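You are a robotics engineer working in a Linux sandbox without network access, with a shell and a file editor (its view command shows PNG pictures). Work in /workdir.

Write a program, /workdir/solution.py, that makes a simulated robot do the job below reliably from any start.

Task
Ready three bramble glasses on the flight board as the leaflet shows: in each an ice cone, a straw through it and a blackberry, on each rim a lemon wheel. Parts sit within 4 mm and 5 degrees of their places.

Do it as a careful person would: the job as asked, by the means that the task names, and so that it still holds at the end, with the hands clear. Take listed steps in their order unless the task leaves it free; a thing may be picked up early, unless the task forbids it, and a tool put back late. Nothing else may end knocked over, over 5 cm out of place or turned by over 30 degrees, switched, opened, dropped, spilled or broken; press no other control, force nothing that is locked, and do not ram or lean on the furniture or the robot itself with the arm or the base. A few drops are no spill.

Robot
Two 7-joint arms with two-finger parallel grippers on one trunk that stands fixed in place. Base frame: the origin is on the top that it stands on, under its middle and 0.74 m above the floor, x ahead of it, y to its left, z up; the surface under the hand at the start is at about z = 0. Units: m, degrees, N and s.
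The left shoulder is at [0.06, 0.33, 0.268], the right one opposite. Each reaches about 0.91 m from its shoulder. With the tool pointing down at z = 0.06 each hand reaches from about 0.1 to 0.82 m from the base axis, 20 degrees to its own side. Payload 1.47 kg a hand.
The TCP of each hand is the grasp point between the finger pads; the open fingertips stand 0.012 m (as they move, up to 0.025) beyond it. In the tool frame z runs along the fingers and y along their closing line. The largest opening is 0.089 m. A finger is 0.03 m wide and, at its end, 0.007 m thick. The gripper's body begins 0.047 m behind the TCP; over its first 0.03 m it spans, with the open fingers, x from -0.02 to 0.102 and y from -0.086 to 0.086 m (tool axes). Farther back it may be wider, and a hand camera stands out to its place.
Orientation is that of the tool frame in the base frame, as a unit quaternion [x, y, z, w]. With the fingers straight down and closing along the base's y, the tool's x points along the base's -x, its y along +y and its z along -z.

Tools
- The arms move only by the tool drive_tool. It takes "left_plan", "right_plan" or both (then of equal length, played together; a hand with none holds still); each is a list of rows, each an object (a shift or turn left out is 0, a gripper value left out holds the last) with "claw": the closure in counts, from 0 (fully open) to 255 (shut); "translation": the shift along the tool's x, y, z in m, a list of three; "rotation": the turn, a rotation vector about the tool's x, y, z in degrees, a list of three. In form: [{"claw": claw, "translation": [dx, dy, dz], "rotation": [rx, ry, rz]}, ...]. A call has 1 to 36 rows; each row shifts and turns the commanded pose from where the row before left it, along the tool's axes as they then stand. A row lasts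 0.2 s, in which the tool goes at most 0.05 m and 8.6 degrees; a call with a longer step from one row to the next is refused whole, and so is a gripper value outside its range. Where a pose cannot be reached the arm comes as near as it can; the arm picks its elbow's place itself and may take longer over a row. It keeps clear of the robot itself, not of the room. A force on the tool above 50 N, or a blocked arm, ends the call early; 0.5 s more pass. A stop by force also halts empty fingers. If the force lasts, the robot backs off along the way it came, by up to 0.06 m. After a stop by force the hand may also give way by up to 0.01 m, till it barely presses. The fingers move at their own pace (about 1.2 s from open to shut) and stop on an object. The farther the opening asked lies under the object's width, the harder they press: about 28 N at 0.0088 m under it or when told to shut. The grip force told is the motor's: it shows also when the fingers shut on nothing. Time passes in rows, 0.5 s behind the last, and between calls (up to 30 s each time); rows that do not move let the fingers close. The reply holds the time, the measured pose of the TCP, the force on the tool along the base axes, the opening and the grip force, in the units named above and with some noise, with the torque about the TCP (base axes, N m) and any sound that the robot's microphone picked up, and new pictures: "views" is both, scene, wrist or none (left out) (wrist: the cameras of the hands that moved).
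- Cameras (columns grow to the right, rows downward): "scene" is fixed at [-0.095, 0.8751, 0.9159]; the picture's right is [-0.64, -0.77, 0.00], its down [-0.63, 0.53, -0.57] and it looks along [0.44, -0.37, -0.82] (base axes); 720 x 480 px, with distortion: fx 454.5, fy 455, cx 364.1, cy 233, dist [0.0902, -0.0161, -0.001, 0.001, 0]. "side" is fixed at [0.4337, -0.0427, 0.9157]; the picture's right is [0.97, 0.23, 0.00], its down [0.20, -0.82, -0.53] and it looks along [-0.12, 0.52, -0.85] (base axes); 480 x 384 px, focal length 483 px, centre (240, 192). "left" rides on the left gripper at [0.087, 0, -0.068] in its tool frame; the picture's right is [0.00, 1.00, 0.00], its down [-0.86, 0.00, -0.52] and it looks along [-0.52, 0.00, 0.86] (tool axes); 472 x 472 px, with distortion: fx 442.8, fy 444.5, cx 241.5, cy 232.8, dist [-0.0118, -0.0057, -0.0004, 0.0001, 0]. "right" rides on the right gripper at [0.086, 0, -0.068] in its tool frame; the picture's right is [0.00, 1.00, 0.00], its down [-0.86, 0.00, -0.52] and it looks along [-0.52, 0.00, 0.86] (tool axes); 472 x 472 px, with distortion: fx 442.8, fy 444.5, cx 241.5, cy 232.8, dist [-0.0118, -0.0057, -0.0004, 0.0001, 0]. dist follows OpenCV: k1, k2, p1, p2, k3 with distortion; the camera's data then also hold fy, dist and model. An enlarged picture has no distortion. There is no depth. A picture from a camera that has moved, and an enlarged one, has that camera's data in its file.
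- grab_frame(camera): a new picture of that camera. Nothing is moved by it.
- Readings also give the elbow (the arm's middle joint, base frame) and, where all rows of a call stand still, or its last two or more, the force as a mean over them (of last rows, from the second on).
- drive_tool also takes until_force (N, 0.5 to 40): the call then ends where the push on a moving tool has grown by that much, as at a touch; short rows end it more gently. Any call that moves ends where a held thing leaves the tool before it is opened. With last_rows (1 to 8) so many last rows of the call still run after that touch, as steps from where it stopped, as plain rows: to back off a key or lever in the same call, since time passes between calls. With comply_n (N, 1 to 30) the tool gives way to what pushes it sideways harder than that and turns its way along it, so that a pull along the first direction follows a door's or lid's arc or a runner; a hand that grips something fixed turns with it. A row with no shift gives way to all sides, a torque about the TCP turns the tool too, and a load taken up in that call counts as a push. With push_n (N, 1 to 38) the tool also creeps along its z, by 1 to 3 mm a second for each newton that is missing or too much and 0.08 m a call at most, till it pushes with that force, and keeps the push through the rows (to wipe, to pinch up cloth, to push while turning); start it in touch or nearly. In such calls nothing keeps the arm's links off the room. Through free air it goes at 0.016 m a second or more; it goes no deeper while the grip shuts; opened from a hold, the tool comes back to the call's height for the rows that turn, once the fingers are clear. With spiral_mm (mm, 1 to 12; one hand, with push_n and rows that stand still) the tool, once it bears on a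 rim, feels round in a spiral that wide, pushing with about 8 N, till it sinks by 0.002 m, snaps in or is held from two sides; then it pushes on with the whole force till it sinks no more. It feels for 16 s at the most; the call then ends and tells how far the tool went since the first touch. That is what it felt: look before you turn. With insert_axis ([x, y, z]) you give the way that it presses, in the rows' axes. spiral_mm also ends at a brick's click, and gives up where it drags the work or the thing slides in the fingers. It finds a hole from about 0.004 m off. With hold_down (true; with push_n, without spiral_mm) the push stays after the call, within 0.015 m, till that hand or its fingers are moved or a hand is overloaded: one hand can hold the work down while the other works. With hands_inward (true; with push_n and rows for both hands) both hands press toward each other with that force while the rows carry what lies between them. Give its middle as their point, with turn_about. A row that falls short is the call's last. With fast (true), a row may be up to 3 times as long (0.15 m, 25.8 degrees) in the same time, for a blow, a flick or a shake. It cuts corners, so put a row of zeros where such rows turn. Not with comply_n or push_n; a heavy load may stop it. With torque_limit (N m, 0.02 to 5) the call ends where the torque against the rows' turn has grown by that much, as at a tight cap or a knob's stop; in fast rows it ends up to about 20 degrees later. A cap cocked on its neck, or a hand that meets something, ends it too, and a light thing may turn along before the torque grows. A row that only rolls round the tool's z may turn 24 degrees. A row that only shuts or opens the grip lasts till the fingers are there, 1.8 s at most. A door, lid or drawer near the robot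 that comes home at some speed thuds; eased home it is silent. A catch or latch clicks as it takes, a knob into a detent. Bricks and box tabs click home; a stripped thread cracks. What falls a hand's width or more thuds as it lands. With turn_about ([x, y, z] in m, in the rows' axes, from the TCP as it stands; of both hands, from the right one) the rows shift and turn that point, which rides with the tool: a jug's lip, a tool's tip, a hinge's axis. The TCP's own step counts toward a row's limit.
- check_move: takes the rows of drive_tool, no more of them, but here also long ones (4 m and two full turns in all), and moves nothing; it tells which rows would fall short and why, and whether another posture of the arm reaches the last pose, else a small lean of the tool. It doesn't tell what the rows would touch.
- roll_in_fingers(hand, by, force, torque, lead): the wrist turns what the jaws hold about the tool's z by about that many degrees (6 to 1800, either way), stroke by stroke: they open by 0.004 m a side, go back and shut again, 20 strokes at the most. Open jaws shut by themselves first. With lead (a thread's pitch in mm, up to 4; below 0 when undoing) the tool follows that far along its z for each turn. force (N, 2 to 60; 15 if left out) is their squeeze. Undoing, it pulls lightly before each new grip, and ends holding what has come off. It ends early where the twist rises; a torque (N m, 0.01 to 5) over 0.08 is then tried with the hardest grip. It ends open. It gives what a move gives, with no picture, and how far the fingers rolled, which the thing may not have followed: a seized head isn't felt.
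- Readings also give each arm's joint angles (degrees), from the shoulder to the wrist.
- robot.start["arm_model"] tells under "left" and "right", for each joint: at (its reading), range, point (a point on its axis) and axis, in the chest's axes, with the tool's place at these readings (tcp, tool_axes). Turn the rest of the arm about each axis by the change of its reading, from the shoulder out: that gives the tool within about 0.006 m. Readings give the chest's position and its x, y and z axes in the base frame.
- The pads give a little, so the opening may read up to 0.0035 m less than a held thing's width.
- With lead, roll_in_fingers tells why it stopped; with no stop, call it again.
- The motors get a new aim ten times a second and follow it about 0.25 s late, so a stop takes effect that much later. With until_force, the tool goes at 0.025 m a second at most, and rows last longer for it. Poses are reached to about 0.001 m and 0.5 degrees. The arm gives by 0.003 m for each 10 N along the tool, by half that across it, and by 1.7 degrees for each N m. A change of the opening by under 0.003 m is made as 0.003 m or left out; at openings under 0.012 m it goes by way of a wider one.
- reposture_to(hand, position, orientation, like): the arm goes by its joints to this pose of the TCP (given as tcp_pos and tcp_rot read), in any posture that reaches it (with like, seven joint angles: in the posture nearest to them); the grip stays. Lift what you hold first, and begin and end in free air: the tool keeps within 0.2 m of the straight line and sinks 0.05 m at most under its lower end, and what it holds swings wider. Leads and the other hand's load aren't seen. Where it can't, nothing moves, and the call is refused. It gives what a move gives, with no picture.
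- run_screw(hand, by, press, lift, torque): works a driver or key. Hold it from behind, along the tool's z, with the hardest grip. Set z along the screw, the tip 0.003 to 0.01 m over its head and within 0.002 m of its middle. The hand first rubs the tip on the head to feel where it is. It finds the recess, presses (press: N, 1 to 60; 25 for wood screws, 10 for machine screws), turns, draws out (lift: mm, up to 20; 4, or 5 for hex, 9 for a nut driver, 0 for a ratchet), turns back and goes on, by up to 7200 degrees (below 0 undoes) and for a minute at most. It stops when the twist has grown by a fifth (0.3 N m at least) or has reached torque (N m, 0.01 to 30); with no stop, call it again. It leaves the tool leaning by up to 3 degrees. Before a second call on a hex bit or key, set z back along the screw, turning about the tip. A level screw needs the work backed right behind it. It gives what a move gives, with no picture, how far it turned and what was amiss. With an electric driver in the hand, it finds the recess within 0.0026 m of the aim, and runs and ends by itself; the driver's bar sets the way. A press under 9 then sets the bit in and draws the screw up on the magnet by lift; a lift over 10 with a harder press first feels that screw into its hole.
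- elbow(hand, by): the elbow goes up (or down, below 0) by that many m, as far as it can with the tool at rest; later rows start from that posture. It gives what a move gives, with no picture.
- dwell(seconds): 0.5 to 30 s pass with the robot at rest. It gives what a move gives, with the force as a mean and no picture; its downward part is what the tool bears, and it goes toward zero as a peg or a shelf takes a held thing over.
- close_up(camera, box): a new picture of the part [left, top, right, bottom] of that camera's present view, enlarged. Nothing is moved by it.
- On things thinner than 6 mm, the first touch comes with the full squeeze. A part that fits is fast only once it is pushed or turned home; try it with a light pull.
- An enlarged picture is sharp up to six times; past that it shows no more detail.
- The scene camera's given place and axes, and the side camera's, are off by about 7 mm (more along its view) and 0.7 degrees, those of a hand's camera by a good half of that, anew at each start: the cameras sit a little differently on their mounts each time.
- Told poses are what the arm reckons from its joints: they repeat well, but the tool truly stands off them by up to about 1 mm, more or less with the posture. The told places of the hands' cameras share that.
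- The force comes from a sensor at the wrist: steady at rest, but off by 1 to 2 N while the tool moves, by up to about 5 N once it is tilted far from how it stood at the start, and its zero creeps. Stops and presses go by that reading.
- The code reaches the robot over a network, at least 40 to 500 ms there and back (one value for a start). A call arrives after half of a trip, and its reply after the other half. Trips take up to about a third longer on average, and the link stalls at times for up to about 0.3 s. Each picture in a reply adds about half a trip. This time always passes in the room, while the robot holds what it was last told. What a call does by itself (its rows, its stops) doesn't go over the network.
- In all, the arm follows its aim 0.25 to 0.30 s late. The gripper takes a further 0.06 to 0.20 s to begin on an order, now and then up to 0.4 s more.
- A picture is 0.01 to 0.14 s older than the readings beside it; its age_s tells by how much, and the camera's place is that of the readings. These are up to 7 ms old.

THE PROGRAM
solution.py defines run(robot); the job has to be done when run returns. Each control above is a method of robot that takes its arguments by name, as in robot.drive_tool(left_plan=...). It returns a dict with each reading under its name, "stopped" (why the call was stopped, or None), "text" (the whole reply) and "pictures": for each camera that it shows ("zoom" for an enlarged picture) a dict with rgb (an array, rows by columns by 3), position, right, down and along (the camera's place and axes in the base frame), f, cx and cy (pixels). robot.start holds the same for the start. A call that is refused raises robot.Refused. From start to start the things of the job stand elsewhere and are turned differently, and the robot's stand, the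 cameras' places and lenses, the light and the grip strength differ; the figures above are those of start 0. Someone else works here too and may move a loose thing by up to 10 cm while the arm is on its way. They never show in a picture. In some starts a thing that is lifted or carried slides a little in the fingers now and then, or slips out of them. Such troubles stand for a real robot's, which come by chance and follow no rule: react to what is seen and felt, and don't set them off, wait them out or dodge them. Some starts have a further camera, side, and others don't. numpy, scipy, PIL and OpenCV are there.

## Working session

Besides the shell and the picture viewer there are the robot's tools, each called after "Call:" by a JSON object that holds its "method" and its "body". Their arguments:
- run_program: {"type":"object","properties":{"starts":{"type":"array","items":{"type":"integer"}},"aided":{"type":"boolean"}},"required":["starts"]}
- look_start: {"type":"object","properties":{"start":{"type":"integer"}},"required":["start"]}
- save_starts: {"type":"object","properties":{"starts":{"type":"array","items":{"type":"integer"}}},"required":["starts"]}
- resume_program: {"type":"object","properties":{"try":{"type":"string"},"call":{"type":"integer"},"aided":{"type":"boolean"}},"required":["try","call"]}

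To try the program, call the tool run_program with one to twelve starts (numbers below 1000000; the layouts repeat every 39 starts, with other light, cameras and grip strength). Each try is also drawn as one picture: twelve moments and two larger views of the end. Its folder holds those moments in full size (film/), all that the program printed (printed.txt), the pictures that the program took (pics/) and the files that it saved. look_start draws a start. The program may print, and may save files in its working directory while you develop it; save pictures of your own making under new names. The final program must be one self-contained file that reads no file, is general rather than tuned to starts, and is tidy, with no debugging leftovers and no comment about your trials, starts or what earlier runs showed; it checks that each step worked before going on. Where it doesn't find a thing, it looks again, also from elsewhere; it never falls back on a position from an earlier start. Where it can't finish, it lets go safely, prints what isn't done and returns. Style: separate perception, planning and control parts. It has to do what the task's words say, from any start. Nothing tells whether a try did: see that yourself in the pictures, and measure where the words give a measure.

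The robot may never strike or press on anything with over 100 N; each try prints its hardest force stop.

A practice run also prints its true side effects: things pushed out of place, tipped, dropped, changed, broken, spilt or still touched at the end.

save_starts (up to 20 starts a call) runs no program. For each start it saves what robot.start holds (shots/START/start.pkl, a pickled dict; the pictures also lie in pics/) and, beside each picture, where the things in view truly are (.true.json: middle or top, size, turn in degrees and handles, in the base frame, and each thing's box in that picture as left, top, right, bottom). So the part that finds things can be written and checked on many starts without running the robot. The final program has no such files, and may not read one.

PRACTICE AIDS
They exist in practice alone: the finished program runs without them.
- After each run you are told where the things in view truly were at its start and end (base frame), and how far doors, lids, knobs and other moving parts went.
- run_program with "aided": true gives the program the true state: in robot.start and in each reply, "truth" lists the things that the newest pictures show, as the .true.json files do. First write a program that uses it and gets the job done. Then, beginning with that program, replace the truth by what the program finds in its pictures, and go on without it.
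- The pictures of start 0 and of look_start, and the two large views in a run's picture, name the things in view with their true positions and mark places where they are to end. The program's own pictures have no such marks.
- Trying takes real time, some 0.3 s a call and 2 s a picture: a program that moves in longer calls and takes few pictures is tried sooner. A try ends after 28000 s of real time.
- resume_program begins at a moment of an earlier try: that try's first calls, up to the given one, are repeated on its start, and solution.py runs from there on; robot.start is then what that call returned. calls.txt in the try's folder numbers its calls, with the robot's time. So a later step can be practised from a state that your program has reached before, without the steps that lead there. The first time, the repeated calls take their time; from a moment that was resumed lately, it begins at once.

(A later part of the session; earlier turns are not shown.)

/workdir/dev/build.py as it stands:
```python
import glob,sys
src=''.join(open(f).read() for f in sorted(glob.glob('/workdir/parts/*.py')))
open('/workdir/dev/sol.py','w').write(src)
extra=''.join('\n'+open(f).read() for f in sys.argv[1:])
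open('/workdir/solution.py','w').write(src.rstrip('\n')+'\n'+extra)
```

```bash
cd /workdir; dev/l.sh 082; grep FINAL runs/082_start114/log.txt; grep -c "short:\|blocked" runs/082*/log.txt
```

```text
## 082_start104
294 ice cone 0: <347 DROPPED drive_tool stopped in row 6 (left hand): the held t > <347 bring Dropped a part has slipped out of the fingers> <353 TRUE ice cone ['[154 190 76] 0', '[381 -201 54] 0', '[471 -202 54] 0', '[381 -202 54] 0', '[382 -200 54] 0']>
end t=1698 cpu 165
FINAL blackberry [1 -2 0] 34/-2 [2 -1 0] 18/1 [3 -1 2] 20/-3
## 082_start110
end t=1871 cpu 163
## 082_start111
end t=1494 cpu 142
## 082_start113
76 glass 1: redo[0.1 -0.3 0.1] 0
end t=1725 cpu 152
## 082_start114
150 glass 1: redo[0.1 -0.3 0.4] 0
764 blackberry -1: redo[0.8 -0.8 -0.5] 0 blackberry [0.5 0.3 1.1] 30
end t=1723 cpu 127
## 082_start115
509 straw 0: redo[-0.3 0.6 -0.4] 0 ice cone [-0.2 -0.3 -0.7] 0
end t=1639 cpu 157
1249 FINAL glass        [0 0 0] 0 [0 0 0] 0 [-1  0  0] 0
1249 FINAL ice cone     [ 0 -1  0] 0 [ 0 -1  0] 0 [ 0 -1  0] 0
1249 FINAL straw        [ 1 -2  0] 0 [ 1 -1  0] 0 [ 1 -2  0] 0
1249 FINAL lemon wheel  [0 0 0] 3/-0 [ 0 -1  0] 3/1 [-1 -1  0] 3/-0
1249 FINAL blackberry   [0 0 2] 18/-1 [1 0 0] 31/-4 [-1  0  2] 35/-6
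runs/082_start104/log.txt:0
runs/082_start110/log.txt:0
runs/082_start111/log.txt:0
runs/082_start113/log.txt:0
runs/082_start114/log.txt:0
runs/082_start115/log.txt:0
```

View /workdir/runs/082_start114/film.png

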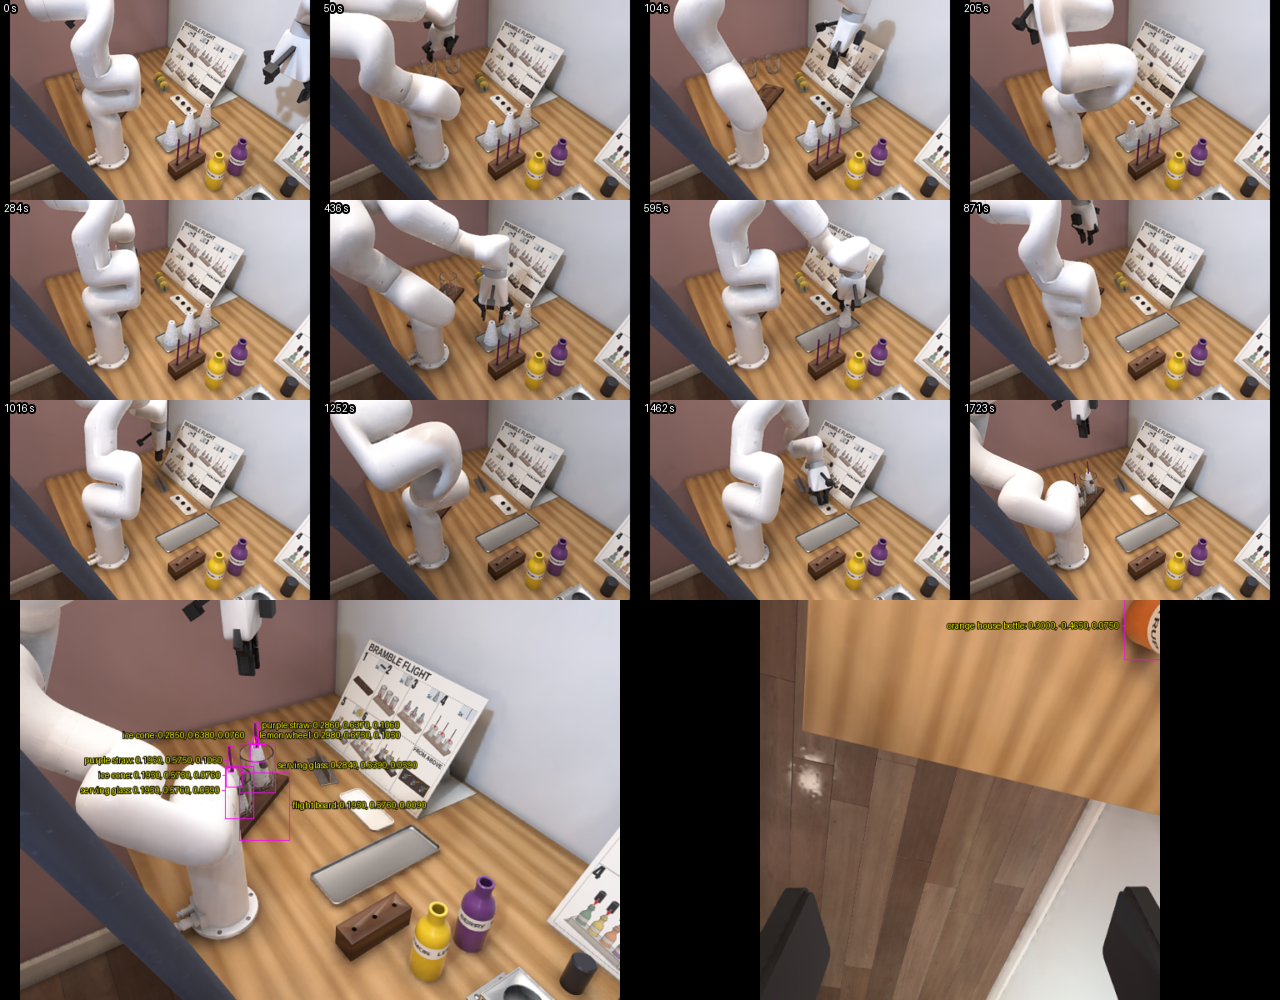

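```bash
cd /workdir; cat parts/00_head.py; cat dev/t45.py
```

```text
"""Readies three bramble glasses on the flight board, in the order that the leaflet shows.

Parts of this file: measures, geometry, perception, planning, control, and the job itself.
Lengths are in m, angles in rad unless a name says otherwise; places are in the base frame.
"""
import copy
from collections import Counter
from contextlib import suppress
from dataclasses import dataclass, field, replace
from functools import cached_property
from itertools import product

import cv2
import numpy as np
from scipy import ndimage
from scipy.optimize import least_squares
from scipy.spatial import ConvexHull
from scipy.spatial.transform import Rotation


# ======================================================================================
# Measures of the parts, and their places according to the leaflet
# ======================================================================================

BOARD_LENGTH, BOARD_WIDTH, BOARD_TOP = 0.33, 0.11, 0.018
SEAT_PITCH, SEAT_RADIUS, SEAT_FLOOR = 0.11, 0.0372, 0.011
GLASS_HEIGHT, RIM_RADIUS, LIP_RADIUS = 0.096, 0.0396, 0.0012
CONE_HEIGHT, CONE_FOOT_RADIUS, CONE_TOP_RADIUS = 0.1, 0.028, 0.0108
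CONE_TAPER, CONE_FLAT = (CONE_FOOT_RADIUS - CONE_TOP_RADIUS) / CONE_HEIGHT, np.radians(30)     # it has twelve flats
FUNNEL_RADIUS, FUNNEL_DEPTH, CONE_BORE = 0.0062, 0.005, 0.004
STRAW_LENGTH, STRAW_RADIUS, STRAW_BORE = 0.16, 0.003, 0.0024
WHEEL_RADIUS, WHEEL_THICKNESS = 0.021, 0.007
BERRY_AXES, BERRY_LOOK = np.array([0.011, 0.0095, 0.009]), 0.945      # its knobbly outline looks that much smaller

RIM_HEIGHT = SEAT_FLOOR + GLASS_HEIGHT      # of a seated glass
WEDGE_RATIO = 5.1       # a berry between cone and glass sinks this many times as far as the cone moves away
CONE_LEAD = 0.0029      # a cone is first set this far toward the berry's side
GLASS_LAG = 0.0008      # the straw stays behind when that cone is drawn back; the glass makes up for half of it
TOLERANCE, ANGLE_TOLERANCE = 0.004, np.radians(5)


@dataclass(frozen=True, eq=False)
class Kind:
    """A kind of part. Its own z is up when it stands; the origin is its middle."""
    name: str
    height: float
    stock_height: float     # of its middle, where it is laid out
    pitch: float            # between neighbours in their holder
    final_height: float     # of its middle, when it is in place
    offset: float           # of its place from the glass's axis
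    bearing: float          # of its place, from the board's long axis
    posts: tuple            # upright cylinders that cover it: x, y, radius, top
    balls: tuple            # balls that cover it: x, z, radius


BOARD = Kind("flight board", BOARD_TOP, 0.009, 0.0, 0.009, 0.0, 0.0,
             tuple((x, 0, BOARD_WIDTH / 2, BOARD_TOP / 2) for x in np.linspace(-0.112, 0.112, 9))
             + tuple((x * (BOARD_LENGTH / 2 - inset), y * (BOARD_WIDTH / 2 - inset), inset + 0.002, BOARD_TOP / 2)
                     for x, y, inset in product((-1, 1), (-1, 1), (0.008, 0.024))), ())
GLASS = Kind("glass", GLASS_HEIGHT, 0.048, 0.14, 0.059, 0.0, 0.0, ((0, 0, 0.041, 0.048),),
             ((0, -0.026, 0.043), (0, 0.026, 0.046)))
CONE = Kind("ice cone", CONE_HEIGHT, 0.054, 0.09, 0.076, 0.0, 0.0,
            ((0, 0, 0.0125, 0.05), (0, 0, 0.0155, 0.04), (0, 0, 0.021, 0.022), (0, 0, 0.029, -0.01)),
            ((0, -0.037, 0.031), (0, 0, 0.024), (0, 0.035, 0.017)))
STRAW = Kind("straw", STRAW_LENGTH, 0.088, 0.045, 0.106, 0.0, 0.0, ((0, 0, 0.004, 0.08),),
             tuple((0, z, 0.005) for z in np.arange(-0.077, 0.08, 0.014)))
WHEEL = Kind("lemon wheel", 2 * WHEEL_RADIUS, 0.032, 0.045, 0.105, RIM_RADIUS, np.radians(34.4),
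             tuple((x, 0, 0.005, 0.021 if abs(x) < 0.01 else 0.015) for x in (-0.017, -0.008, 0, 0.008, 0.017)),
             ((0, 0, 0.021),))
BERRY = Kind("blackberry", 2 * BERRY_AXES[2], 0.013, 0.046, 0.085, 0.027, np.radians(241.5),
             ((0, 0, 0.011, 0.009),), ((0, 0, 0.011),))
KINDS = (GLASS, CONE, STRAW, WHEEL, BERRY)      # in the leaflet's order
RESTS_ON = {GLASS: (), CONE: (GLASS,), STRAW: (GLASS, CONE), WHEEL: (GLASS,), BERRY: (GLASS, CONE)}


import re,glob,sys,pickle,numpy as np
rows={}
for r in sorted(sum([glob.glob('/workdir/runs/%s*'%a) for a in sys.argv[1:]],[])):
    try: L=[l for l in open(r+'/log.txt') if 'FINAL' in l]; e=pickle.load(open(r+'/end.pkl','rb'))
    except Exception: continue
    b=e['board'][1]+e['direction']+np.radians(241.5); R=np.array([[np.cos(b),np.sin(b),0],[-np.sin(b),np.cos(b),0],[0,0,1]])
    V={}
    for l in L:
        k=l[11:23].strip(); v=np.array([[float(x) for x in m.split()] for m in re.findall(r'\[([^\]]*)\]',l)])
        if v.shape==(3,3): V[k]=v@R.T
    for k in V: rows.setdefault(k,[]).append(V[k]); rows.setdefault(k+' rel glass',[]).append(V[k]-V['glass'])
np.set_printoptions(precision=1,suppress=True)
for k,v in rows.items():
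    v=np.vstack(v); v=v[np.linalg.norm(v,axis=1)<12]; print(k.ljust(22),len(v),'mean',v.mean(0),'sd',v.std(0),'worst',np.sort(np.linalg.norm(v,axis=1))[-3:])
```

```bash
cd /workdir; python3 dev/t45.py 079 080 082; echo; python3 dev/t45.py 075 074
```

```text
glass                  78 mean [-0.7 -0.2  0. ] sd [1.  0.7 0. ] worst [2.2 2.8 3.2]
glass rel glass        78 mean [0. 0. 0.] sd [0. 0. 0.] worst [0. 0. 0.]
ice cone               78 mean [-0.1 -0.3  0. ] sd [1.1 1.  0. ] worst [2.8 2.8 3.6]
ice cone rel glass     78 mean [ 0.5 -0.1  0. ] sd [0.5 0.8 0. ] worst [2.2 2.2 2.8]
straw                  78 mean [1.  0.2 0. ] sd [1.1 1.  0. ] worst [3.6 3.6 4.5]
straw rel glass        78 mean [1.7 0.4 0. ] sd [0.6 0.7 0. ] worst [2.8 3.  4.1]
lemon wheel            78 mean [-0.1 -0.4  0. ] sd [1.1 0.8 0. ] worst [3.  3.2 3.2]
lemon wheel rel glass  78 mean [ 0.6 -0.2  0. ] sd [0.6 0.8 0. ] worst [2.2 2.2 2.2]
blackberry             78 mean [-0.9 -0.2  0.7] sd [1.  0.9 0.8] worst [3.3 3.7 3.7]
blackberry rel glass   78 mean [-0.2 -0.1  0.7] sd [0.7 0.9 0.8] worst [2.8 3.  3. ]

glass                  48 mean [-0.9 -0.2  0. ] sd [0.8 0.8 0. ] worst [2.2 2.2 2.2]
glass rel glass        48 mean [0. 0. 0.] sd [0. 0. 0.] worst [0. 0. 0.]
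ice cone               47 mean [-0.3 -0.3  0. ] sd [0.8 1.  0. ] worst [2.2 2.2 3.6]
ice cone rel glass     47 mean [ 0.6 -0.1  0. ] sd [0.7 0.8 0. ] worst [2.2 2.2 2.2]
straw                  47 mean [ 0.6 -0.   0. ] sd [0.7 0.9 0. ] worst [2.2 2.2 2.2]
straw rel glass        47 mean [1.5 0.1 0. ] sd [0.6 0.7 0. ] worst [2.2 2.2 2.8]
lemon wheel            48 mean [-0.5 -0.7  0. ] sd [1.  0.9 0. ] worst [2.8 3.  3.2]
lemon wheel rel glass  48 mean [ 0.4 -0.6  0. ] sd [0.6 0.7 0. ] worst [2. 2. 2.]
blackberry             47 mean [-1.1 -0.2  0.4] sd [0.8 1.1 1.2] worst [3.5 5.2 5.4]
blackberry rel glass   47 mean [-0.3 -0.   0.4] sd [0.7 0.9 1.2] worst [2.4 4.7 5.4]
```

```bash
cd /workdir; python3 dev/build.py; python3 -m pyflakes solution.py 2>/dev/null | head; awk 'length>120' solution.py | wc -l; grep -n "open(\|pickle\|truth\|import os" solution.py | head; wc -l solution.py; md5sum solution.py; cp solution.py dev/final_083.py
```

```text
0
2854 solution.py
314496a33d5a8ffa9be3da268f87e4cb  solution.py
```

Call:
{"method": "run_program", "body": {"starts": [117,118,119,120,121,122,123,124,125,126,127,128]}}

```text
start 117: the program ran to its end; ended at 1782 s after 1279 calls; force stops 0; side effects: none; picture: runs/083_start117/film.png
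truly, at the start (base frame, m): flight board middle [0.223, 0.578, 0.009], turned 133.0 degrees; serving glass middle [0.193, 0.843, 0.048], turned 82.0 degrees; ice cone middle [0.28, 0.293, 0.054], turned -88.0 degrees; purple straw middle [0.425, 0.192, 0.088], turned -90.0 degrees; garnish blackberry middle [0.459, 0.494, 0.013], turned -10.0 degrees; lemon wheel middle [0.443, 0.65, 0.032], turned 27.0 degrees; serving glass middle [0.465, 0.779, 0.048], turned 56.0 degrees; ice cone middle [0.37, 0.295, 0.054], turned -18.0 degrees; purple straw middle [0.47, 0.192, 0.088], turned -90.0 degrees; garnish blackberry middle [0.459, 0.448, 0.013], turned -1.0 degrees; lemon wheel middle [0.464, 0.61, 0.032], turned 27.0 degrees; serving glass middle [0.328, 0.805, 0.048], turned -157.0 degrees; ice cone middle [0.46, 0.298, 0.054], turned 52.0 degrees; purple straw middle [0.515, 0.192, 0.088], turned -90.0 degrees; garnish blackberry middle [0.459, 0.402, 0.013], turned 8.0 degrees; lemon wheel middle [0.484, 0.57, 0.032], turned 27.0 degrees
truly, at the end (base frame, m): flight board middle [0.223, 0.578, 0.009], turned 133.0 degrees; serving glass middle [0.224, 0.579, 0.059], turned 21.0 degrees; ice cone middle [0.299, 0.497, 0.076], turned -60.0 degrees; purple straw middle [0.297, 0.497, 0.106], turned -47.0 degrees; garnish blackberry middle [0.274, 0.49, 0.087], turned 105.0 degrees; lemon wheel middle [0.262, 0.57, 0.105], turned -12.0 degrees; serving glass middle [0.149, 0.658, 0.059], turned 70.0 degrees; ice cone middle [0.224, 0.579, 0.076], turned 28.0 degrees; purple straw middle [0.223, 0.578, 0.106], turned -16.0 degrees; garnish blackberry middle [0.198, 0.572, 0.086], turned -80.0 degrees; lemon wheel middle [0.187, 0.651, 0.105], turned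 -13.0 degrees; serving glass middle [0.299, 0.497, 0.059], turned 171.0 degrees; ice cone middle [0.149, 0.658, 0.076], turned 119.0 degrees; purple straw middle [0.148, 0.657, 0.106], turned -1.0 degrees; garnish blackberry middle [0.122, 0.652, 0.086], turned 104.0 degrees; lemon wheel middle [0.336, 0.488, 0.105], turned -13.0 degrees
All three glasses are ready.

start 118: the program ran to its end; ended at 1295 s after 1093 calls; force stops 0; side effects: none; picture: runs/083_start118/film.png
truly, at the start (base frame, m): flight board middle [0.258, 0.394, 0.009], turned -96.0 degrees; serving glass middle [0.085, 0.576, 0.048], turned -146.0 degrees; ice cone middle [0.231, 0.142, 0.054], turned -97.0 degrees; purple straw middle [0.242, -0.007, 0.088], turned -101.0 degrees; garnish blackberry middle [0.405, 0.357, 0.013], turned -4.0 degrees; lemon wheel middle [0.424, 0.542, 0.032], turned -12.0 degrees; serving glass middle [0.232, 0.691, 0.048], turned 21.0 degrees; ice cone middle [0.32, 0.131, 0.054], turned -27.0 degrees; purple straw middle [0.286, -0.015, 0.088], turned -101.0 degrees; garnish blackberry middle [0.41, 0.311, 0.013], turned 5.0 degrees; lemon wheel middle [0.414, 0.498, 0.032], turned -12.0 degrees; serving glass middle [0.487, 0.688, 0.048], turned -118.0 degrees; ice cone middle [0.41, 0.12, 0.054], turned 43.0 degrees; purple straw middle [0.331, -0.024, 0.088], turned -101.0 degrees; garnish blackberry middle [0.416, 0.266, 0.013], turned 14.0 degrees; lemon wheel middle [0.405, 0.454, 0.032], turned -12.0 degrees
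truly, at the end (base frame, m): flight board middle [0.258, 0.394, 0.009], turned -96.0 degrees; serving glass middle [0.246, 0.284, 0.059], turned 167.0 degrees; ice cone middle [0.246, 0.285, 0.076], turned -51.0 degrees; purple straw middle [0.245, 0.285, 0.106], turned -96.0 degrees; garnish blackberry middle [0.236, 0.409, 0.085], turned -126.0 degrees; lemon wheel middle [0.289, 0.468, 0.105], turned -62.0 degrees; serving glass middle [0.258, 0.394, 0.059], turned -56.0 degrees; ice cone middle [0.259, 0.395, 0.076], turned -20.0 degrees; purple straw middle [0.258, 0.395, 0.106], turned -47.0 degrees; garnish blackberry middle [0.224, 0.3, 0.086], turned 57.0 degrees; lemon wheel middle [0.277, 0.36, 0.105], turned -62.0 degrees; serving glass middle [0.27, 0.502, 0.059], turned 177.0 degrees; ice cone middle [0.269, 0.502, 0.076], turned 100.0 degrees; purple straw middle [0.268, 0.503, 0.106], turned -6.0 degrees; garnish blackberry middle [0.247, 0.517, 0.086], turned 54.0 degrees; lemon wheel middle [0.264, 0.25, 0.105], turned -62.0 degrees
All three glasses are ready.

start 119: the program ran to its end; ended at 1620 s after 1226 calls; force stops 0; side effects: none; picture: runs/083_start119/film.png
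truly, at the start (base frame, m): flight board middle [0.338, 0.025, 0.009], turned -88.0 degrees; serving glass middle [0.36, 0.261, 0.048], turned -167.0 degrees; ice cone middle [0.23, -0.215, 0.054], turned -92.0 degrees; purple straw middle [0.289, -0.354, 0.088], turned -100.0 degrees; garnish blackberry middle [0.463, -0.021, 0.013], turned -12.0 degrees; lemon wheel middle [0.446, 0.151, 0.032], turned 15.0 degrees; serving glass middle [0.55, 0.354, 0.048], turned -52.0 degrees; ice cone middle [0.32, -0.217, 0.054], turned -22.0 degrees; purple straw middle [0.334, -0.362, 0.088], turned -100.0 degrees; garnish blackberry middle [0.462, -0.067, 0.013], turned -3.0 degrees; lemon wheel middle [0.458, 0.108, 0.032], turned 15.0 degrees; serving glass middle [0.285, 0.387, 0.048], turned 8.0 degrees; ice cone middle [0.41, -0.22, 0.054], turned 48.0 degrees; purple straw middle [0.378, -0.369, 0.088], turned -100.0 degrees; garnish blackberry middle [0.46, -0.113, 0.013], turned 6.0 degrees; lemon wheel middle [0.469, 0.064, 0.032], turned 15.0 degrees
truly, at the end (base frame, m): flight board middle [0.338, 0.025, 0.009], turned -88.0 degrees; serving glass middle [0.335, 0.134, 0.059], turned -179.0 degrees; ice cone middle [0.343, -0.085, 0.076], turned -71.0 degrees; purple straw middle [0.333, 0.135, 0.106], turned 4.0 degrees; garnish blackberry middle [0.311, 0.146, 0.086], turned -121.0 degrees; lemon wheel middle [0.358, 0.102, 0.105], turned -54.0 degrees; serving glass middle [0.343, -0.086, 0.059], turned -155.0 degrees; ice cone middle [0.334, 0.134, 0.076], turned -12.0 degrees; purple straw middle [0.337, 0.025, 0.106], turned -67.0 degrees; garnish blackberry middle [0.315, 0.036, 0.086], turned -120.0 degrees; lemon wheel middle [0.367, -0.117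, 0.105], turned -53.0 degrees; serving glass middle [0.339, 0.024, 0.059], turned -65.0 degrees; ice cone middle [0.338, 0.025, 0.076], turned 79.0 degrees; purple straw middle [0.341, -0.086, 0.106], turned -69.0 degrees; garnish blackberry middle [0.319, -0.073, 0.086], turned 59.0 degrees; lemon wheel middle [0.363, -0.007, 0.105], turned -54.0 degrees
All three glasses are ready.

start 120: the program ran to its end; ended at 2116 s after 1513 calls; force stops 0; side effects: none; picture: runs/083_start120/film.png
truly, at the start (base frame, m): flight board middle [0.268, 0.226, 0.009], turned 90.0 degrees; serving glass middle [0.089, 0.462, 0.048], turned 22.0 degrees; ice cone middle [0.255, -0.021, 0.054], turned -92.0 degrees; purple straw middle [0.264, -0.154, 0.088], turned -70.0 degrees; garnish blackberry middle [0.387, 0.176, 0.013], turned 15.0 degrees; lemon wheel middle [0.443, 0.359, 0.032], turned -16.0 degrees; serving glass middle [0.419, 0.491, 0.048], turned -44.0 degrees; ice cone middle [0.345, -0.025, 0.054], turned -22.0 degrees; purple straw middle [0.306, -0.138, 0.088], turned -70.0 degrees; garnish blackberry middle [0.407, 0.135, 0.013], turned 24.0 degrees; lemon wheel middle [0.43, 0.316, 0.032], turned -16.0 degrees; ice cone middle [0.435, -0.029, 0.054], turned 48.0 degrees; purple straw middle [0.348, -0.123, 0.088], turned -70.0 degrees; garnish blackberry middle [0.426, 0.093, 0.013], turned 33.0 degrees; lemon wheel middle [0.417, 0.273, 0.032], turned -16.0 degrees; long garnish dish middle [0.407, 0.135, 0.005], turned -65.0 degrees
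truly, at the end (base frame, m): flight board middle [0.268, 0.226, 0.009], turned 90.0 degrees; serving glass middle [0.269, 0.227, 0.059], turned -128.0 degrees; ice cone middle [0.267, 0.336, 0.076], turned -45.0 degrees; purple straw middle [0.267, 0.116, 0.106], turned -57.0 degrees; garnish blackberry middle [0.245, 0.349, 0.086], turned 64.0 degrees; lemon wheel middle [0.291, 0.084, 0.105], turned -55.0 degrees; serving glass middle [0.269, 0.116, 0.059], turned -108.0 degrees; ice cone middle [0.268, 0.228, 0.076], turned -14.0 degrees; purple straw middle [0.267, 0.227, 0.106], turned -37.0 degrees; garnish blackberry middle [0.246, 0.241, 0.086], turned 63.0 degrees; lemon wheel middle [0.291, 0.195, 0.105], turned -55.0 degrees; serving glass middle [0.268, 0.336, 0.059], turned -81.0 degrees; ice cone middle [0.268, 0.116, 0.076], turned 77.0 degrees; purple straw middle [0.266, 0.337, 0.106], turned -15.0 degrees; garnish blackberry middle [0.245, 0.129, 0.087], turned 61.0 degrees; lemon wheel middle [0.29, 0.304, 0.105], turned -55.0 degrees
All three glasses are ready.

start 121: the program ran to its end; ended at 2226 s after 1439 calls; force stops 0; side effects: none; picture: runs/083_start121/film.png
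truly, at the start (base frame, m): flight board middle [0.169, 0.519, 0.009], turned -162.0 degrees; serving glass middle [0.188, 0.879, 0.048], turned -179.0 degrees; ice cone middle [0.226, 0.24, 0.054], turned -93.0 degrees; purple straw middle [0.141, 0.104, 0.088], turned -106.0 degrees; garnish blackberry middle [0.401, 0.458, 0.013], turned -5.0 degrees; lemon wheel middle [0.408, 0.645, 0.032], turned 2.0 degrees; serving glass middle [0.338, 0.745, 0.048], turned -42.0 degrees; ice cone middle [0.316, 0.235, 0.054], turned -23.0 degrees; purple straw middle [0.184, 0.091, 0.088], turned -106.0 degrees; garnish blackberry middle [0.406, 0.412, 0.013], turned 4.0 degrees; lemon wheel middle [0.41, 0.6, 0.032], turned 2.0 degrees; serving glass middle [0.392, 0.874, 0.048], turned 80.0 degrees; ice cone middle [0.406, 0.231, 0.054], turned 47.0 degrees; purple straw middle [0.227, 0.078, 0.088], turned -106.0 degrees; garnish blackberry middle [0.41, 0.366, 0.013], turned 13.0 degrees; lemon wheel middle [0.412, 0.555, 0.032], turned 2.0 degrees
truly, at the end (base frame, m): flight board middle [0.168, 0.52, 0.009], turned -162.0 degrees; serving glass middle [0.064, 0.486, 0.059], turned -83.0 degrees; ice cone middle [0.064, 0.486, 0.076], turned 4.0 degrees; purple straw middle [0.064, 0.485, 0.106], turned -56.0 degrees; lemon wheel middle [0.298, 0.585, 0.105], turned 53.0 degrees; serving glass middle [0.169, 0.521, 0.059], turned -83.0 degrees; ice cone middle [0.169, 0.521, 0.076], turned 64.0 degrees; purple straw middle [0.17, 0.52, 0.106], turned -28.0 degrees; garnish blackberry middle [0.166, 0.494, 0.086], turned -5.0 degrees; lemon wheel middle [0.193, 0.553, 0.105], turned 52.0 degrees; serving glass middle [0.274, 0.554, 0.059], turned 98.0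 degrees; ice cone middle [0.274, 0.553, 0.076], turned 94.0 degrees; purple straw middle [0.274, 0.552, 0.106], turned -26.0 degrees; garnish blackberry middle [0.268, 0.528, 0.086], turned -11.0 degrees; orange house bottle middle [0.25, -0.515, 0.075], turned -80.0 degrees; green house bottle middle [0.35, -0.515, 0.075], turned -110.0 degrees
All three glasses are ready.

start 122: the program ran to its end; ended at 1402 s after 1171 calls; force stops 0; side effects: none; picture: runs/083_start122/film.png
truly, at the start (base frame, m): flight board middle [0.333, 0.025, 0.009], turned -92.0 degrees; serving glass middle [0.151, 0.208, 0.048], turned 104.0 degrees; ice cone middle [0.298, -0.223, 0.054], turned -93.0 degrees; purple straw middle [0.263, -0.359, 0.088], turned -83.0 degrees; garnish blackberry middle [0.449, 0.01, 0.013], turned -3.0 degrees; lemon wheel middle [0.475, 0.196, 0.032], turned 12.0 degrees; serving glass middle [0.454, 0.291, 0.048], turned -70.0 degrees; ice cone middle [0.388, -0.228, 0.054], turned -23.0 degrees; purple straw middle [0.307, -0.353, 0.088], turned -83.0 degrees; garnish blackberry middle [0.455, -0.036, 0.013], turned 6.0 degrees; lemon wheel middle [0.484, 0.152, 0.032], turned 12.0 degrees; serving glass middle [0.424, 0.431, 0.048], turned -67.0 degrees; ice cone middle [0.478, -0.232, 0.054], turned 47.0 degrees; purple straw middle [0.352, -0.347, 0.088], turned -83.0 degrees; garnish blackberry middle [0.461, -0.081, 0.013], turned 15.0 degrees; lemon wheel middle [0.493, 0.108, 0.032], turned 12.0 degrees
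truly, at the end (base frame, m): flight board middle [0.333, 0.025, 0.009], turned -92.0 degrees; serving glass middle [0.334, 0.025, 0.059], turned 69.0 degrees; ice cone middle [0.338, 0.135, 0.076], turned -46.0 degrees; purple straw middle [0.327, -0.087, 0.106], turned -116.0 degrees; garnish blackberry middle [0.315, 0.148, 0.085], turned 61.0 degrees; lemon wheel middle [0.35, -0.12, 0.105], turned -58.0 degrees; serving glass middle [0.338, 0.134, 0.059], turned -103.0 degrees; ice cone middle [0.333, 0.025, 0.076], turned -17.0 degrees; purple straw middle [0.333, 0.025, 0.106], turned 178.0 degrees; garnish blackberry middle [0.311, 0.038, 0.086], turned 58.0 degrees; lemon wheel middle [0.358, 0.102, 0.105], turned -57.0 degrees; serving glass middle [0.329, -0.087, 0.059], turned -135.0 degrees; ice cone middle [0.329, -0.087, 0.076], turned 74.0 degrees; purple straw middle [0.337, 0.135, 0.106], turned -64.0 degrees; garnish blackberry middle [0.306, -0.074, 0.085], turned 56.0 degrees; lemon wheel middle [0.355, -0.008, 0.105], turned -57.0 degrees
All three glasses are ready.

start 123: the program ran to its end; ended at 2057 s after 1296 calls; force stops 0; side effects: none; picture: runs/083_start123/film.png
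truly, at the start (base frame, m): flight board middle [0.157, 0.562, 0.009], turned 41.0 degrees; serving glass middle [0.156, 0.815, 0.048], turned 8.0 degrees; ice cone middle [0.236, 0.334, 0.054], turned -94.0 degrees; purple straw middle [0.172, 0.169, 0.088], turned -76.0 degrees; garnish blackberry middle [0.381, 0.549, 0.013], turned 1.0 degrees; lemon wheel middle [0.447, 0.722, 0.032], turned 1.0 degrees; serving glass middle [0.424, 0.821, 0.048], turned -43.0 degrees; ice cone middle [0.325, 0.327, 0.054], turned -24.0 degrees; purple straw middle [0.215, 0.181, 0.088], turned -76.0 degrees; garnish blackberry middle [0.39, 0.504, 0.013], turned 10.0 degrees; lemon wheel middle [0.447, 0.677, 0.032], turned 1.0 degrees; serving glass middle [0.4, 0.946, 0.048], turned 18.0 degrees; ice cone middle [0.415, 0.32, 0.054], turned 46.0 degrees; purple straw middle [0.259, 0.192, 0.088], turned -76.0 degrees; garnish blackberry middle [0.399, 0.459, 0.013], turned 19.0 degrees; lemon wheel middle [0.448, 0.632, 0.032], turned 1.0 degrees
truly, at the end (base frame, m): flight board middle [0.157, 0.562, 0.009], turned 41.0 degrees; serving glass middle [0.073, 0.491, 0.059], turned 48.0 degrees; ice cone middle [0.073, 0.49, 0.076], turned -31.0 degrees; purple straw middle [0.073, 0.489, 0.106], turned -21.0 degrees; garnish blackberry middle [0.078, 0.465, 0.086], turned 14.0 degrees; lemon wheel middle [0.249, 0.671, 0.105], turned -106.0 degrees; serving glass middle [0.157, 0.562, 0.059], turned 28.0 degrees; ice cone middle [0.158, 0.561, 0.076], turned 27.0 degrees; purple straw middle [0.24, 0.632, 0.106], turned -6.0 degrees; garnish blackberry middle [0.161, 0.535, 0.087], turned 18.0 degrees; lemon wheel middle [0.168, 0.6, 0.105], turned 74.0 degrees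; serving glass middle [0.24, 0.633, 0.059], turned 1.0 degrees; ice cone middle [0.24, 0.633, 0.076], turned 87.0 degrees; purple straw middle [0.159, 0.56, 0.106], turned -3.0 degrees; garnish blackberry middle [0.245, 0.606, 0.084], turned 13.0 degrees; lemon wheel middle [0.083, 0.529, 0.105], turned -105.0 degrees
All three glasses are ready.

start 124: the program ran to its end; ended at 1703 s after 1225 calls; force stops 0; side effects: none; picture: runs/083_start124/film.png
truly, at the start (base frame, m): flight board middle [0.121, 0.592, 0.009], turned 103.0 degrees; serving glass middle [0.097, 0.833, 0.048], turned -92.0 degrees; ice cone middle [0.198, 0.331, 0.054], turned -92.0 degrees; purple straw middle [0.255, 0.178, 0.088], turned -86.0 degrees; garnish blackberry middle [0.324, 0.622, 0.013], turned -1.0 degrees; lemon wheel middle [0.421, 0.762, 0.032], turned 2.0 degrees; serving glass middle [0.329, 0.727, 0.048], turned 76.0 degrees; ice cone middle [0.288, 0.327, 0.054], turned -22.0 degrees; purple straw middle [0.3, 0.181, 0.088], turned -86.0 degrees; garnish blackberry middle [0.331, 0.577, 0.013], turned 8.0 degrees; lemon wheel middle [0.422, 0.717, 0.032], turned 2.0 degrees; serving glass middle [0.374, 0.857, 0.048], turned -124.0 degrees; ice cone middle [0.378, 0.324, 0.054], turned 48.0 degrees; purple straw middle [0.345, 0.184, 0.088], turned -86.0 degrees; garnish blackberry middle [0.338, 0.531, 0.013], turned 17.0 degrees; lemon wheel middle [0.424, 0.672, 0.032], turned 2.0 degrees
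truly, at the end (base frame, m): flight board middle [0.121, 0.592, 0.009], turned 103.0 degrees; serving glass middle [0.12, 0.592, 0.059], turned -140.0 degrees; ice cone middle [0.145, 0.484, 0.076], turned -61.0 degrees; purple straw middle [0.147, 0.484, 0.106], turned -44.0 degrees; garnish blackberry middle [0.146, 0.586, 0.086], turned 74.0 degrees; lemon wheel middle [0.066, 0.725, 0.105], turned -42.0 degrees; serving glass middle [0.145, 0.484, 0.059], turned 59.0 degrees; ice cone middle [0.121, 0.592, 0.076], turned 0.0 degrees; purple straw middle [0.122, 0.592, 0.106], turned -12.0 degrees; garnish blackberry middle [0.121, 0.691, 0.086], turned 71.0 degrees; lemon wheel middle [0.091, 0.617, 0.105], turned -43.0 degrees; serving glass middle [0.095, 0.699, 0.059], turned -126.0 degrees; ice cone middle [0.095, 0.699, 0.076], turned 87.0 degrees; purple straw middle [0.096, 0.699, 0.106], turned 3.0 degrees; garnish blackberry middle [0.171, 0.478, 0.085], turned -109.0 degrees; lemon wheel middle [0.116, 0.51, 0.105], turned -43.0 degrees
All three glasses are ready.

start 125: the program ran to its end; ended at 1424 s after 1210 calls; force stops 0; side effects: none; picture: runs/083_start125/film.png
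truly, at the start (base frame, m): flight board middle [0.288, 0.083, 0.009], turned -96.0 degrees; serving glass middle [0.284, 0.329, 0.048], turned -84.0 degrees; ice cone middle [0.257, -0.177, 0.054], turned -91.0 degrees; purple straw middle [0.394, -0.286, 0.088], turned -108.0 degrees; garnish blackberry middle [0.438, 0.053, 0.013], turned -13.0 degrees; lemon wheel middle [0.413, 0.236, 0.032], turned 9.0 degrees; serving glass middle [0.53, 0.373, 0.048], turned -116.0 degrees; ice cone middle [0.347, -0.179, 0.054], turned -21.0 degrees; purple straw middle [0.437, -0.299, 0.088], turned -108.0 degrees; garnish blackberry middle [0.436, 0.007, 0.013], turned -4.0 degrees; lemon wheel middle [0.42, 0.191, 0.032], turned 9.0 degrees; serving glass middle [0.195, 0.439, 0.048], turned 102.0 degrees; ice cone middle [0.437, -0.18, 0.054], turned 49.0 degrees; purple straw middle [0.48, -0.313, 0.088], turned -108.0 degrees; garnish blackberry middle [0.434, -0.039, 0.013], turned 5.0 degrees; lemon wheel middle [0.427, 0.147, 0.032], turned 9.0 degrees
truly, at the end (base frame, m): flight board middle [0.288, 0.083, 0.009], turned -96.0 degrees; serving glass middle [0.3, 0.193, 0.059], turned -104.0 degrees; ice cone middle [0.3, 0.193, 0.076], turned -48.0 degrees; purple straw middle [0.299, 0.193, 0.106], turned 6.0 degrees; garnish blackberry middle [0.278, 0.207, 0.087], turned 56.0 degrees; lemon wheel middle [0.296, -0.061, 0.105], turned -62.0 degrees; serving glass middle [0.277, -0.027, 0.059], turned -167.0 degrees; ice cone middle [0.289, 0.084, 0.076], turned 10.0 degrees; purple straw middle [0.288, 0.085, 0.106], turned -20.0 degrees; garnish blackberry middle [0.267, 0.098, 0.086], turned 58.0 degrees; lemon wheel middle [0.319, 0.159, 0.105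], turned -61.0 degrees; serving glass middle [0.289, 0.083, 0.059], turned 7.0 degrees; ice cone middle [0.277, -0.026, 0.076], turned 42.0 degrees; purple straw middle [0.276, -0.027, 0.106], turned -65.0 degrees; garnish blackberry middle [0.255, -0.012, 0.087], turned 51.0 degrees; lemon wheel middle [0.309, 0.049, 0.105], turned 119.0 degrees
All three glasses are ready.

start 126: the program ran to its end; ended at 1790 s after 1225 calls; force stops 0; side effects: none; picture: runs/083_start126/film.png
truly, at the start (base frame, m): flight board middle [0.215, 0.028, 0.009], turned 112.0 degrees; serving glass middle [0.25, 0.277, 0.048], turned -73.0 degrees; ice cone middle [0.3, -0.22, 0.054], turned -90.0 degrees; purple straw middle [0.402, -0.328, 0.088], turned -108.0 degrees; garnish blackberry middle [0.435, 0.005, 0.013], turned -19.0 degrees; lemon wheel middle [0.38, 0.197, 0.032], turned 2.0 degrees; serving glass middle [0.375, 0.328, 0.048], turned -72.0 degrees; ice cone middle [0.39, -0.22, 0.054], turned -20.0 degrees; purple straw middle [0.445, -0.341, 0.088], turned -108.0 degrees; garnish blackberry middle [0.428, -0.041, 0.013], turned -10.0 degrees; lemon wheel middle [0.381, 0.152, 0.032], turned 2.0 degrees; serving glass middle [0.511, 0.439, 0.048], turned -73.0 degrees; ice cone middle [0.48, -0.22, 0.054], turned 50.0 degrees; purple straw middle [0.488, -0.355, 0.088], turned -108.0 degrees; garnish blackberry middle [0.421, -0.086, 0.013], turned -1.0 degrees; lemon wheel middle [0.382, 0.107, 0.032], turned 2.0 degrees
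truly, at the end (base frame, m): flight board middle [0.215, 0.028, 0.009], turned 112.0 degrees; serving glass middle [0.176, 0.132, 0.059], turned -124.0 degrees; ice cone middle [0.175, 0.131, 0.076], turned -22.0 degrees; purple straw middle [0.174, 0.13, 0.106], turned 29.0 degrees; garnish blackberry middle [0.149, 0.136, 0.086], turned -92.0 degrees; lemon wheel middle [0.29, -0.096, 0.105], turned -34.0 degrees; serving glass middle [0.216, 0.028, 0.059], turned -104.0 degrees; ice cone middle [0.215, 0.028, 0.076], turned 38.0 degrees; purple straw middle [0.214, 0.027, 0.106], turned -72.0 degrees; garnish blackberry middle [0.189, 0.032, 0.085], turned 86.0 degrees; lemon wheel middle [0.208, 0.11, 0.105], turned -34.0 degrees; serving glass middle [0.258, -0.074, 0.059], turned -96.0 degrees; ice cone middle [0.258, -0.074, 0.076], turned 8.0 degrees; purple straw middle [0.256, -0.074, 0.106], turned -53.0 degrees; garnish blackberry middle [0.232, -0.07, 0.085], turned 79.0 degrees; lemon wheel middle [0.249, 0.006, 0.105], turned -34.0 degrees
All three glasses are ready.

start 127: the program ran to its end; ended at 2012 s after 1469 calls; force stops 1, the hardest at 50 N; side effects: fl berry2 broken; picture: runs/083_start127/film.png
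truly, at the start (base frame, m): flight board middle [0.291, 0.016, 0.009], turned -103.0 degrees; serving glass middle [0.085, 0.206, 0.048], turned 173.0 degrees; ice cone middle [0.268, -0.225, 0.054], turned -89.0 degrees; purple straw middle [0.231, -0.319, 0.088], turned -99.0 degrees; garnish blackberry middle [0.461, -0.006, 0.013], turned -15.0 degrees; lemon wheel middle [0.469, 0.164, 0.032], turned -17.0 degrees; serving glass middle [0.427, 0.394, 0.048], turned 110.0 degrees; ice cone middle [0.358, -0.224, 0.054], turned -19.0 degrees; purple straw middle [0.275, -0.326, 0.088], turned -99.0 degrees; garnish blackberry middle [0.456, -0.051, 0.013], turned -6.0 degrees; lemon wheel middle [0.456, 0.121, 0.032], turned -17.0 degrees; serving glass middle [0.246, 0.358, 0.048], turned 73.0 degrees; ice cone middle [0.448, -0.222, 0.054], turned 51.0 degrees; purple straw middle [0.32, -0.334, 0.088], turned -99.0 degrees; garnish blackberry middle [0.452, -0.097, 0.013], turned 3.0 degrees; lemon wheel middle [0.443, 0.078, 0.032], turned -17.0 degrees
truly, at the end (base frame, m): flight board middle [0.291, 0.016, 0.009], turned -103.0 degrees; serving glass middle [0.292, 0.016, 0.059], turned 33.0 degrees; ice cone middle [0.292, 0.017, 0.076], turned -57.0 degrees; purple straw middle [0.315, 0.123, 0.106], turned -37.0 degrees; garnish blackberry middle [0.297, 0.141, 0.086], turned 50.0 degrees; lemon wheel middle [0.28, -0.127, 0.105], turned -69.0 degrees; serving glass middle [0.266, -0.091, 0.059], turned 22.0 degrees; ice cone middle [0.316, 0.123, 0.076], turned 33.0 degrees; purple straw middle [0.291, 0.017, 0.106], turned -7.0 degrees; garnish blackberry middle [0.273, 0.034, 0.087], turned 45.0 degrees; lemon wheel middle [0.306, -0.02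, 0.105], turned -69.0 degrees; serving glass middle [0.317, 0.123, 0.059], turned 16.0 degrees; ice cone middle [0.265, -0.091, 0.076], turned 33.0 degrees; purple straw middle [0.264, -0.091, 0.106], turned -157.0 degrees; garnish blackberry middle [0.247, -0.072, 0.085], turned -42.0 degrees; lemon wheel middle [0.331, 0.086, 0.105], turned -69.0 degrees
All three glasses are ready.

start 128: the program ran to its end; ended at 1856 s after 1392 calls; force stops 0; side effects: none; picture: runs/083_start128/film.png
truly, at the start (base frame, m): flight board middle [0.326, 0.033, 0.009], turned 92.0 degrees; serving glass middle [0.099, 0.211, 0.048], turned 16.0 degrees; ice cone middle [0.28, -0.205, 0.054], turned -93.0 degrees; purple straw middle [0.233, -0.345, 0.088], turned -105.0 degrees; garnish blackberry middle [0.453, -0.01, 0.013], turned -5.0 degrees; lemon wheel middle [0.445, 0.189, 0.032], turned -8.0 degrees; serving glass middle [0.485, 0.289, 0.048], turned 101.0 degrees; ice cone middle [0.37, -0.21, 0.054], turned -23.0 degrees; purple straw middle [0.277, -0.356, 0.088], turned -105.0 degrees; garnish blackberry middle [0.457, -0.055, 0.013], turned 4.0 degrees; lemon wheel middle [0.438, 0.144, 0.032], turned -8.0 degrees; serving glass middle [0.245, 0.382, 0.048], turned 18.0 degrees; ice cone middle [0.46, -0.214, 0.054], turned 47.0 degrees; purple straw middle [0.32, -0.368, 0.088], turned -105.0 degrees; garnish blackberry middle [0.461, -0.101, 0.013], turned 13.0 degrees; lemon wheel middle [0.432, 0.099, 0.032], turned -8.0 degrees
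truly, at the end (base frame, m): flight board middle [0.326, 0.032, 0.009], turned 92.0 degrees; serving glass middle [0.327, 0.033, 0.059], turned -28.0 degrees; ice cone middle [0.323, 0.143, 0.076], turned -42.0 degrees; purple straw middle [0.322, 0.143, 0.106], turned 33.0 degrees; garnish blackberry middle [0.299, 0.154, 0.086], turned 62.0 degrees; lemon wheel middle [0.354, -0.108, 0.105], turned -54.0 degrees; serving glass middle [0.323, 0.142, 0.059], turned 73.0 degrees; ice cone middle [0.327, 0.033, 0.076], turned -10.0 degrees; purple straw middle [0.326, 0.034, 0.106], turned -13.0 degrees; garnish blackberry middle [0.304, 0.044, 0.085], turned 66.0 degrees; lemon wheel middle [0.346, 0.111, 0.105], turned -54.0 degrees; serving glass middle [0.331, -0.077, 0.059], turned -83.0 degrees; ice cone middle [0.33, -0.077, 0.076], turned 49.0 degrees; purple straw middle [0.329, -0.077, 0.106], turned -87.0 degrees; garnish blackberry middle [0.307, -0.065, 0.086], turned 63.0 degrees; lemon wheel middle [0.35, 0.002, 0.105], turned -53.0 degrees
All three glasses are ready.
```

```bash
cd /workdir; ls runs/083_start127 runs/083_start127/film; ls runs/083_start127/pics | wc -l; ls runs/083_start127/pics | tail -5; grep -v -E "s (drive_tool|grab_frame|dwell|reposture_to|check_move)$" runs/083_start127/calls.txt | head; awk '$4=="grab_frame"{printf "%s(%d) ",$1,$2}' runs/083_start127/calls.txt | tr ' ' '\n' | tail -90 | tr '\n' ' '
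```

```text
runs/083_start127:
calls.txt
film
film.png
pics
printed.txt
solution.py

runs/083_start127/film:
00_0s.png
01_65s.png
02_116s.png
03_208s.png
04_332s.png
05_487s.png
06_744s.png
07_966s.png
08_1189s.png
09_1468s.png
10_1714s.png
11_2012s.png
478
970_left.png
974_left.json
974_left.png
995_left.json
995_left.png
726(1025) 728(1027) 731(1030) 735(1033) 744(1046) 747(1050) 754(1057) 758(1061) 766(1070) 768(1072) 771(1075) 775(1078) 784(1090) 787(1095) 794(1102) 798(1106) 808(1117) 810(1119) 813(1122) 817(1126) 826(1138) 829(1142) 837(1154) 841(1158) 872(1195) 874(1197) 879(1202) 883(1206) 897(1221) 900(1228) 908(1237) 912(1242) 917(1251) 920(1258) 941(1279) 946(1288) 949(1294) 953(1308) 955(1312) 957(1315) 960(1318) 962(1322) 964(1323) 966(1327) 974(1339) 978(1343) 1024(1404) 1026(1406) 1030(1410) 1034(1414) 1046(1427) 1049(1431) 1057(1441) 1074(1458) 1078(1463) 1081(1467) 1095(1485) 1099(1489) 1102(1494) 1110(1507) 1114(1511) 1179(1605) 1181(1608) 1192(1625) 1196(1629) 1204(1642) 1206(1645) 1217(1662) 1220(1665) 1372(1886) 1374(1888) 1378(1891) 1382(1895) 1393(1907) 1396(1912) 1398(1915) 1400(1918) 1407(1927) 1411(1932) 1416(1938) 1419(1943) 1444(1969) 1449(1975) 1452(1980) 1455(1984) 1458(1991) 1461(1996) 1463(1999) 1465(2002) 1467(2006) 
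```

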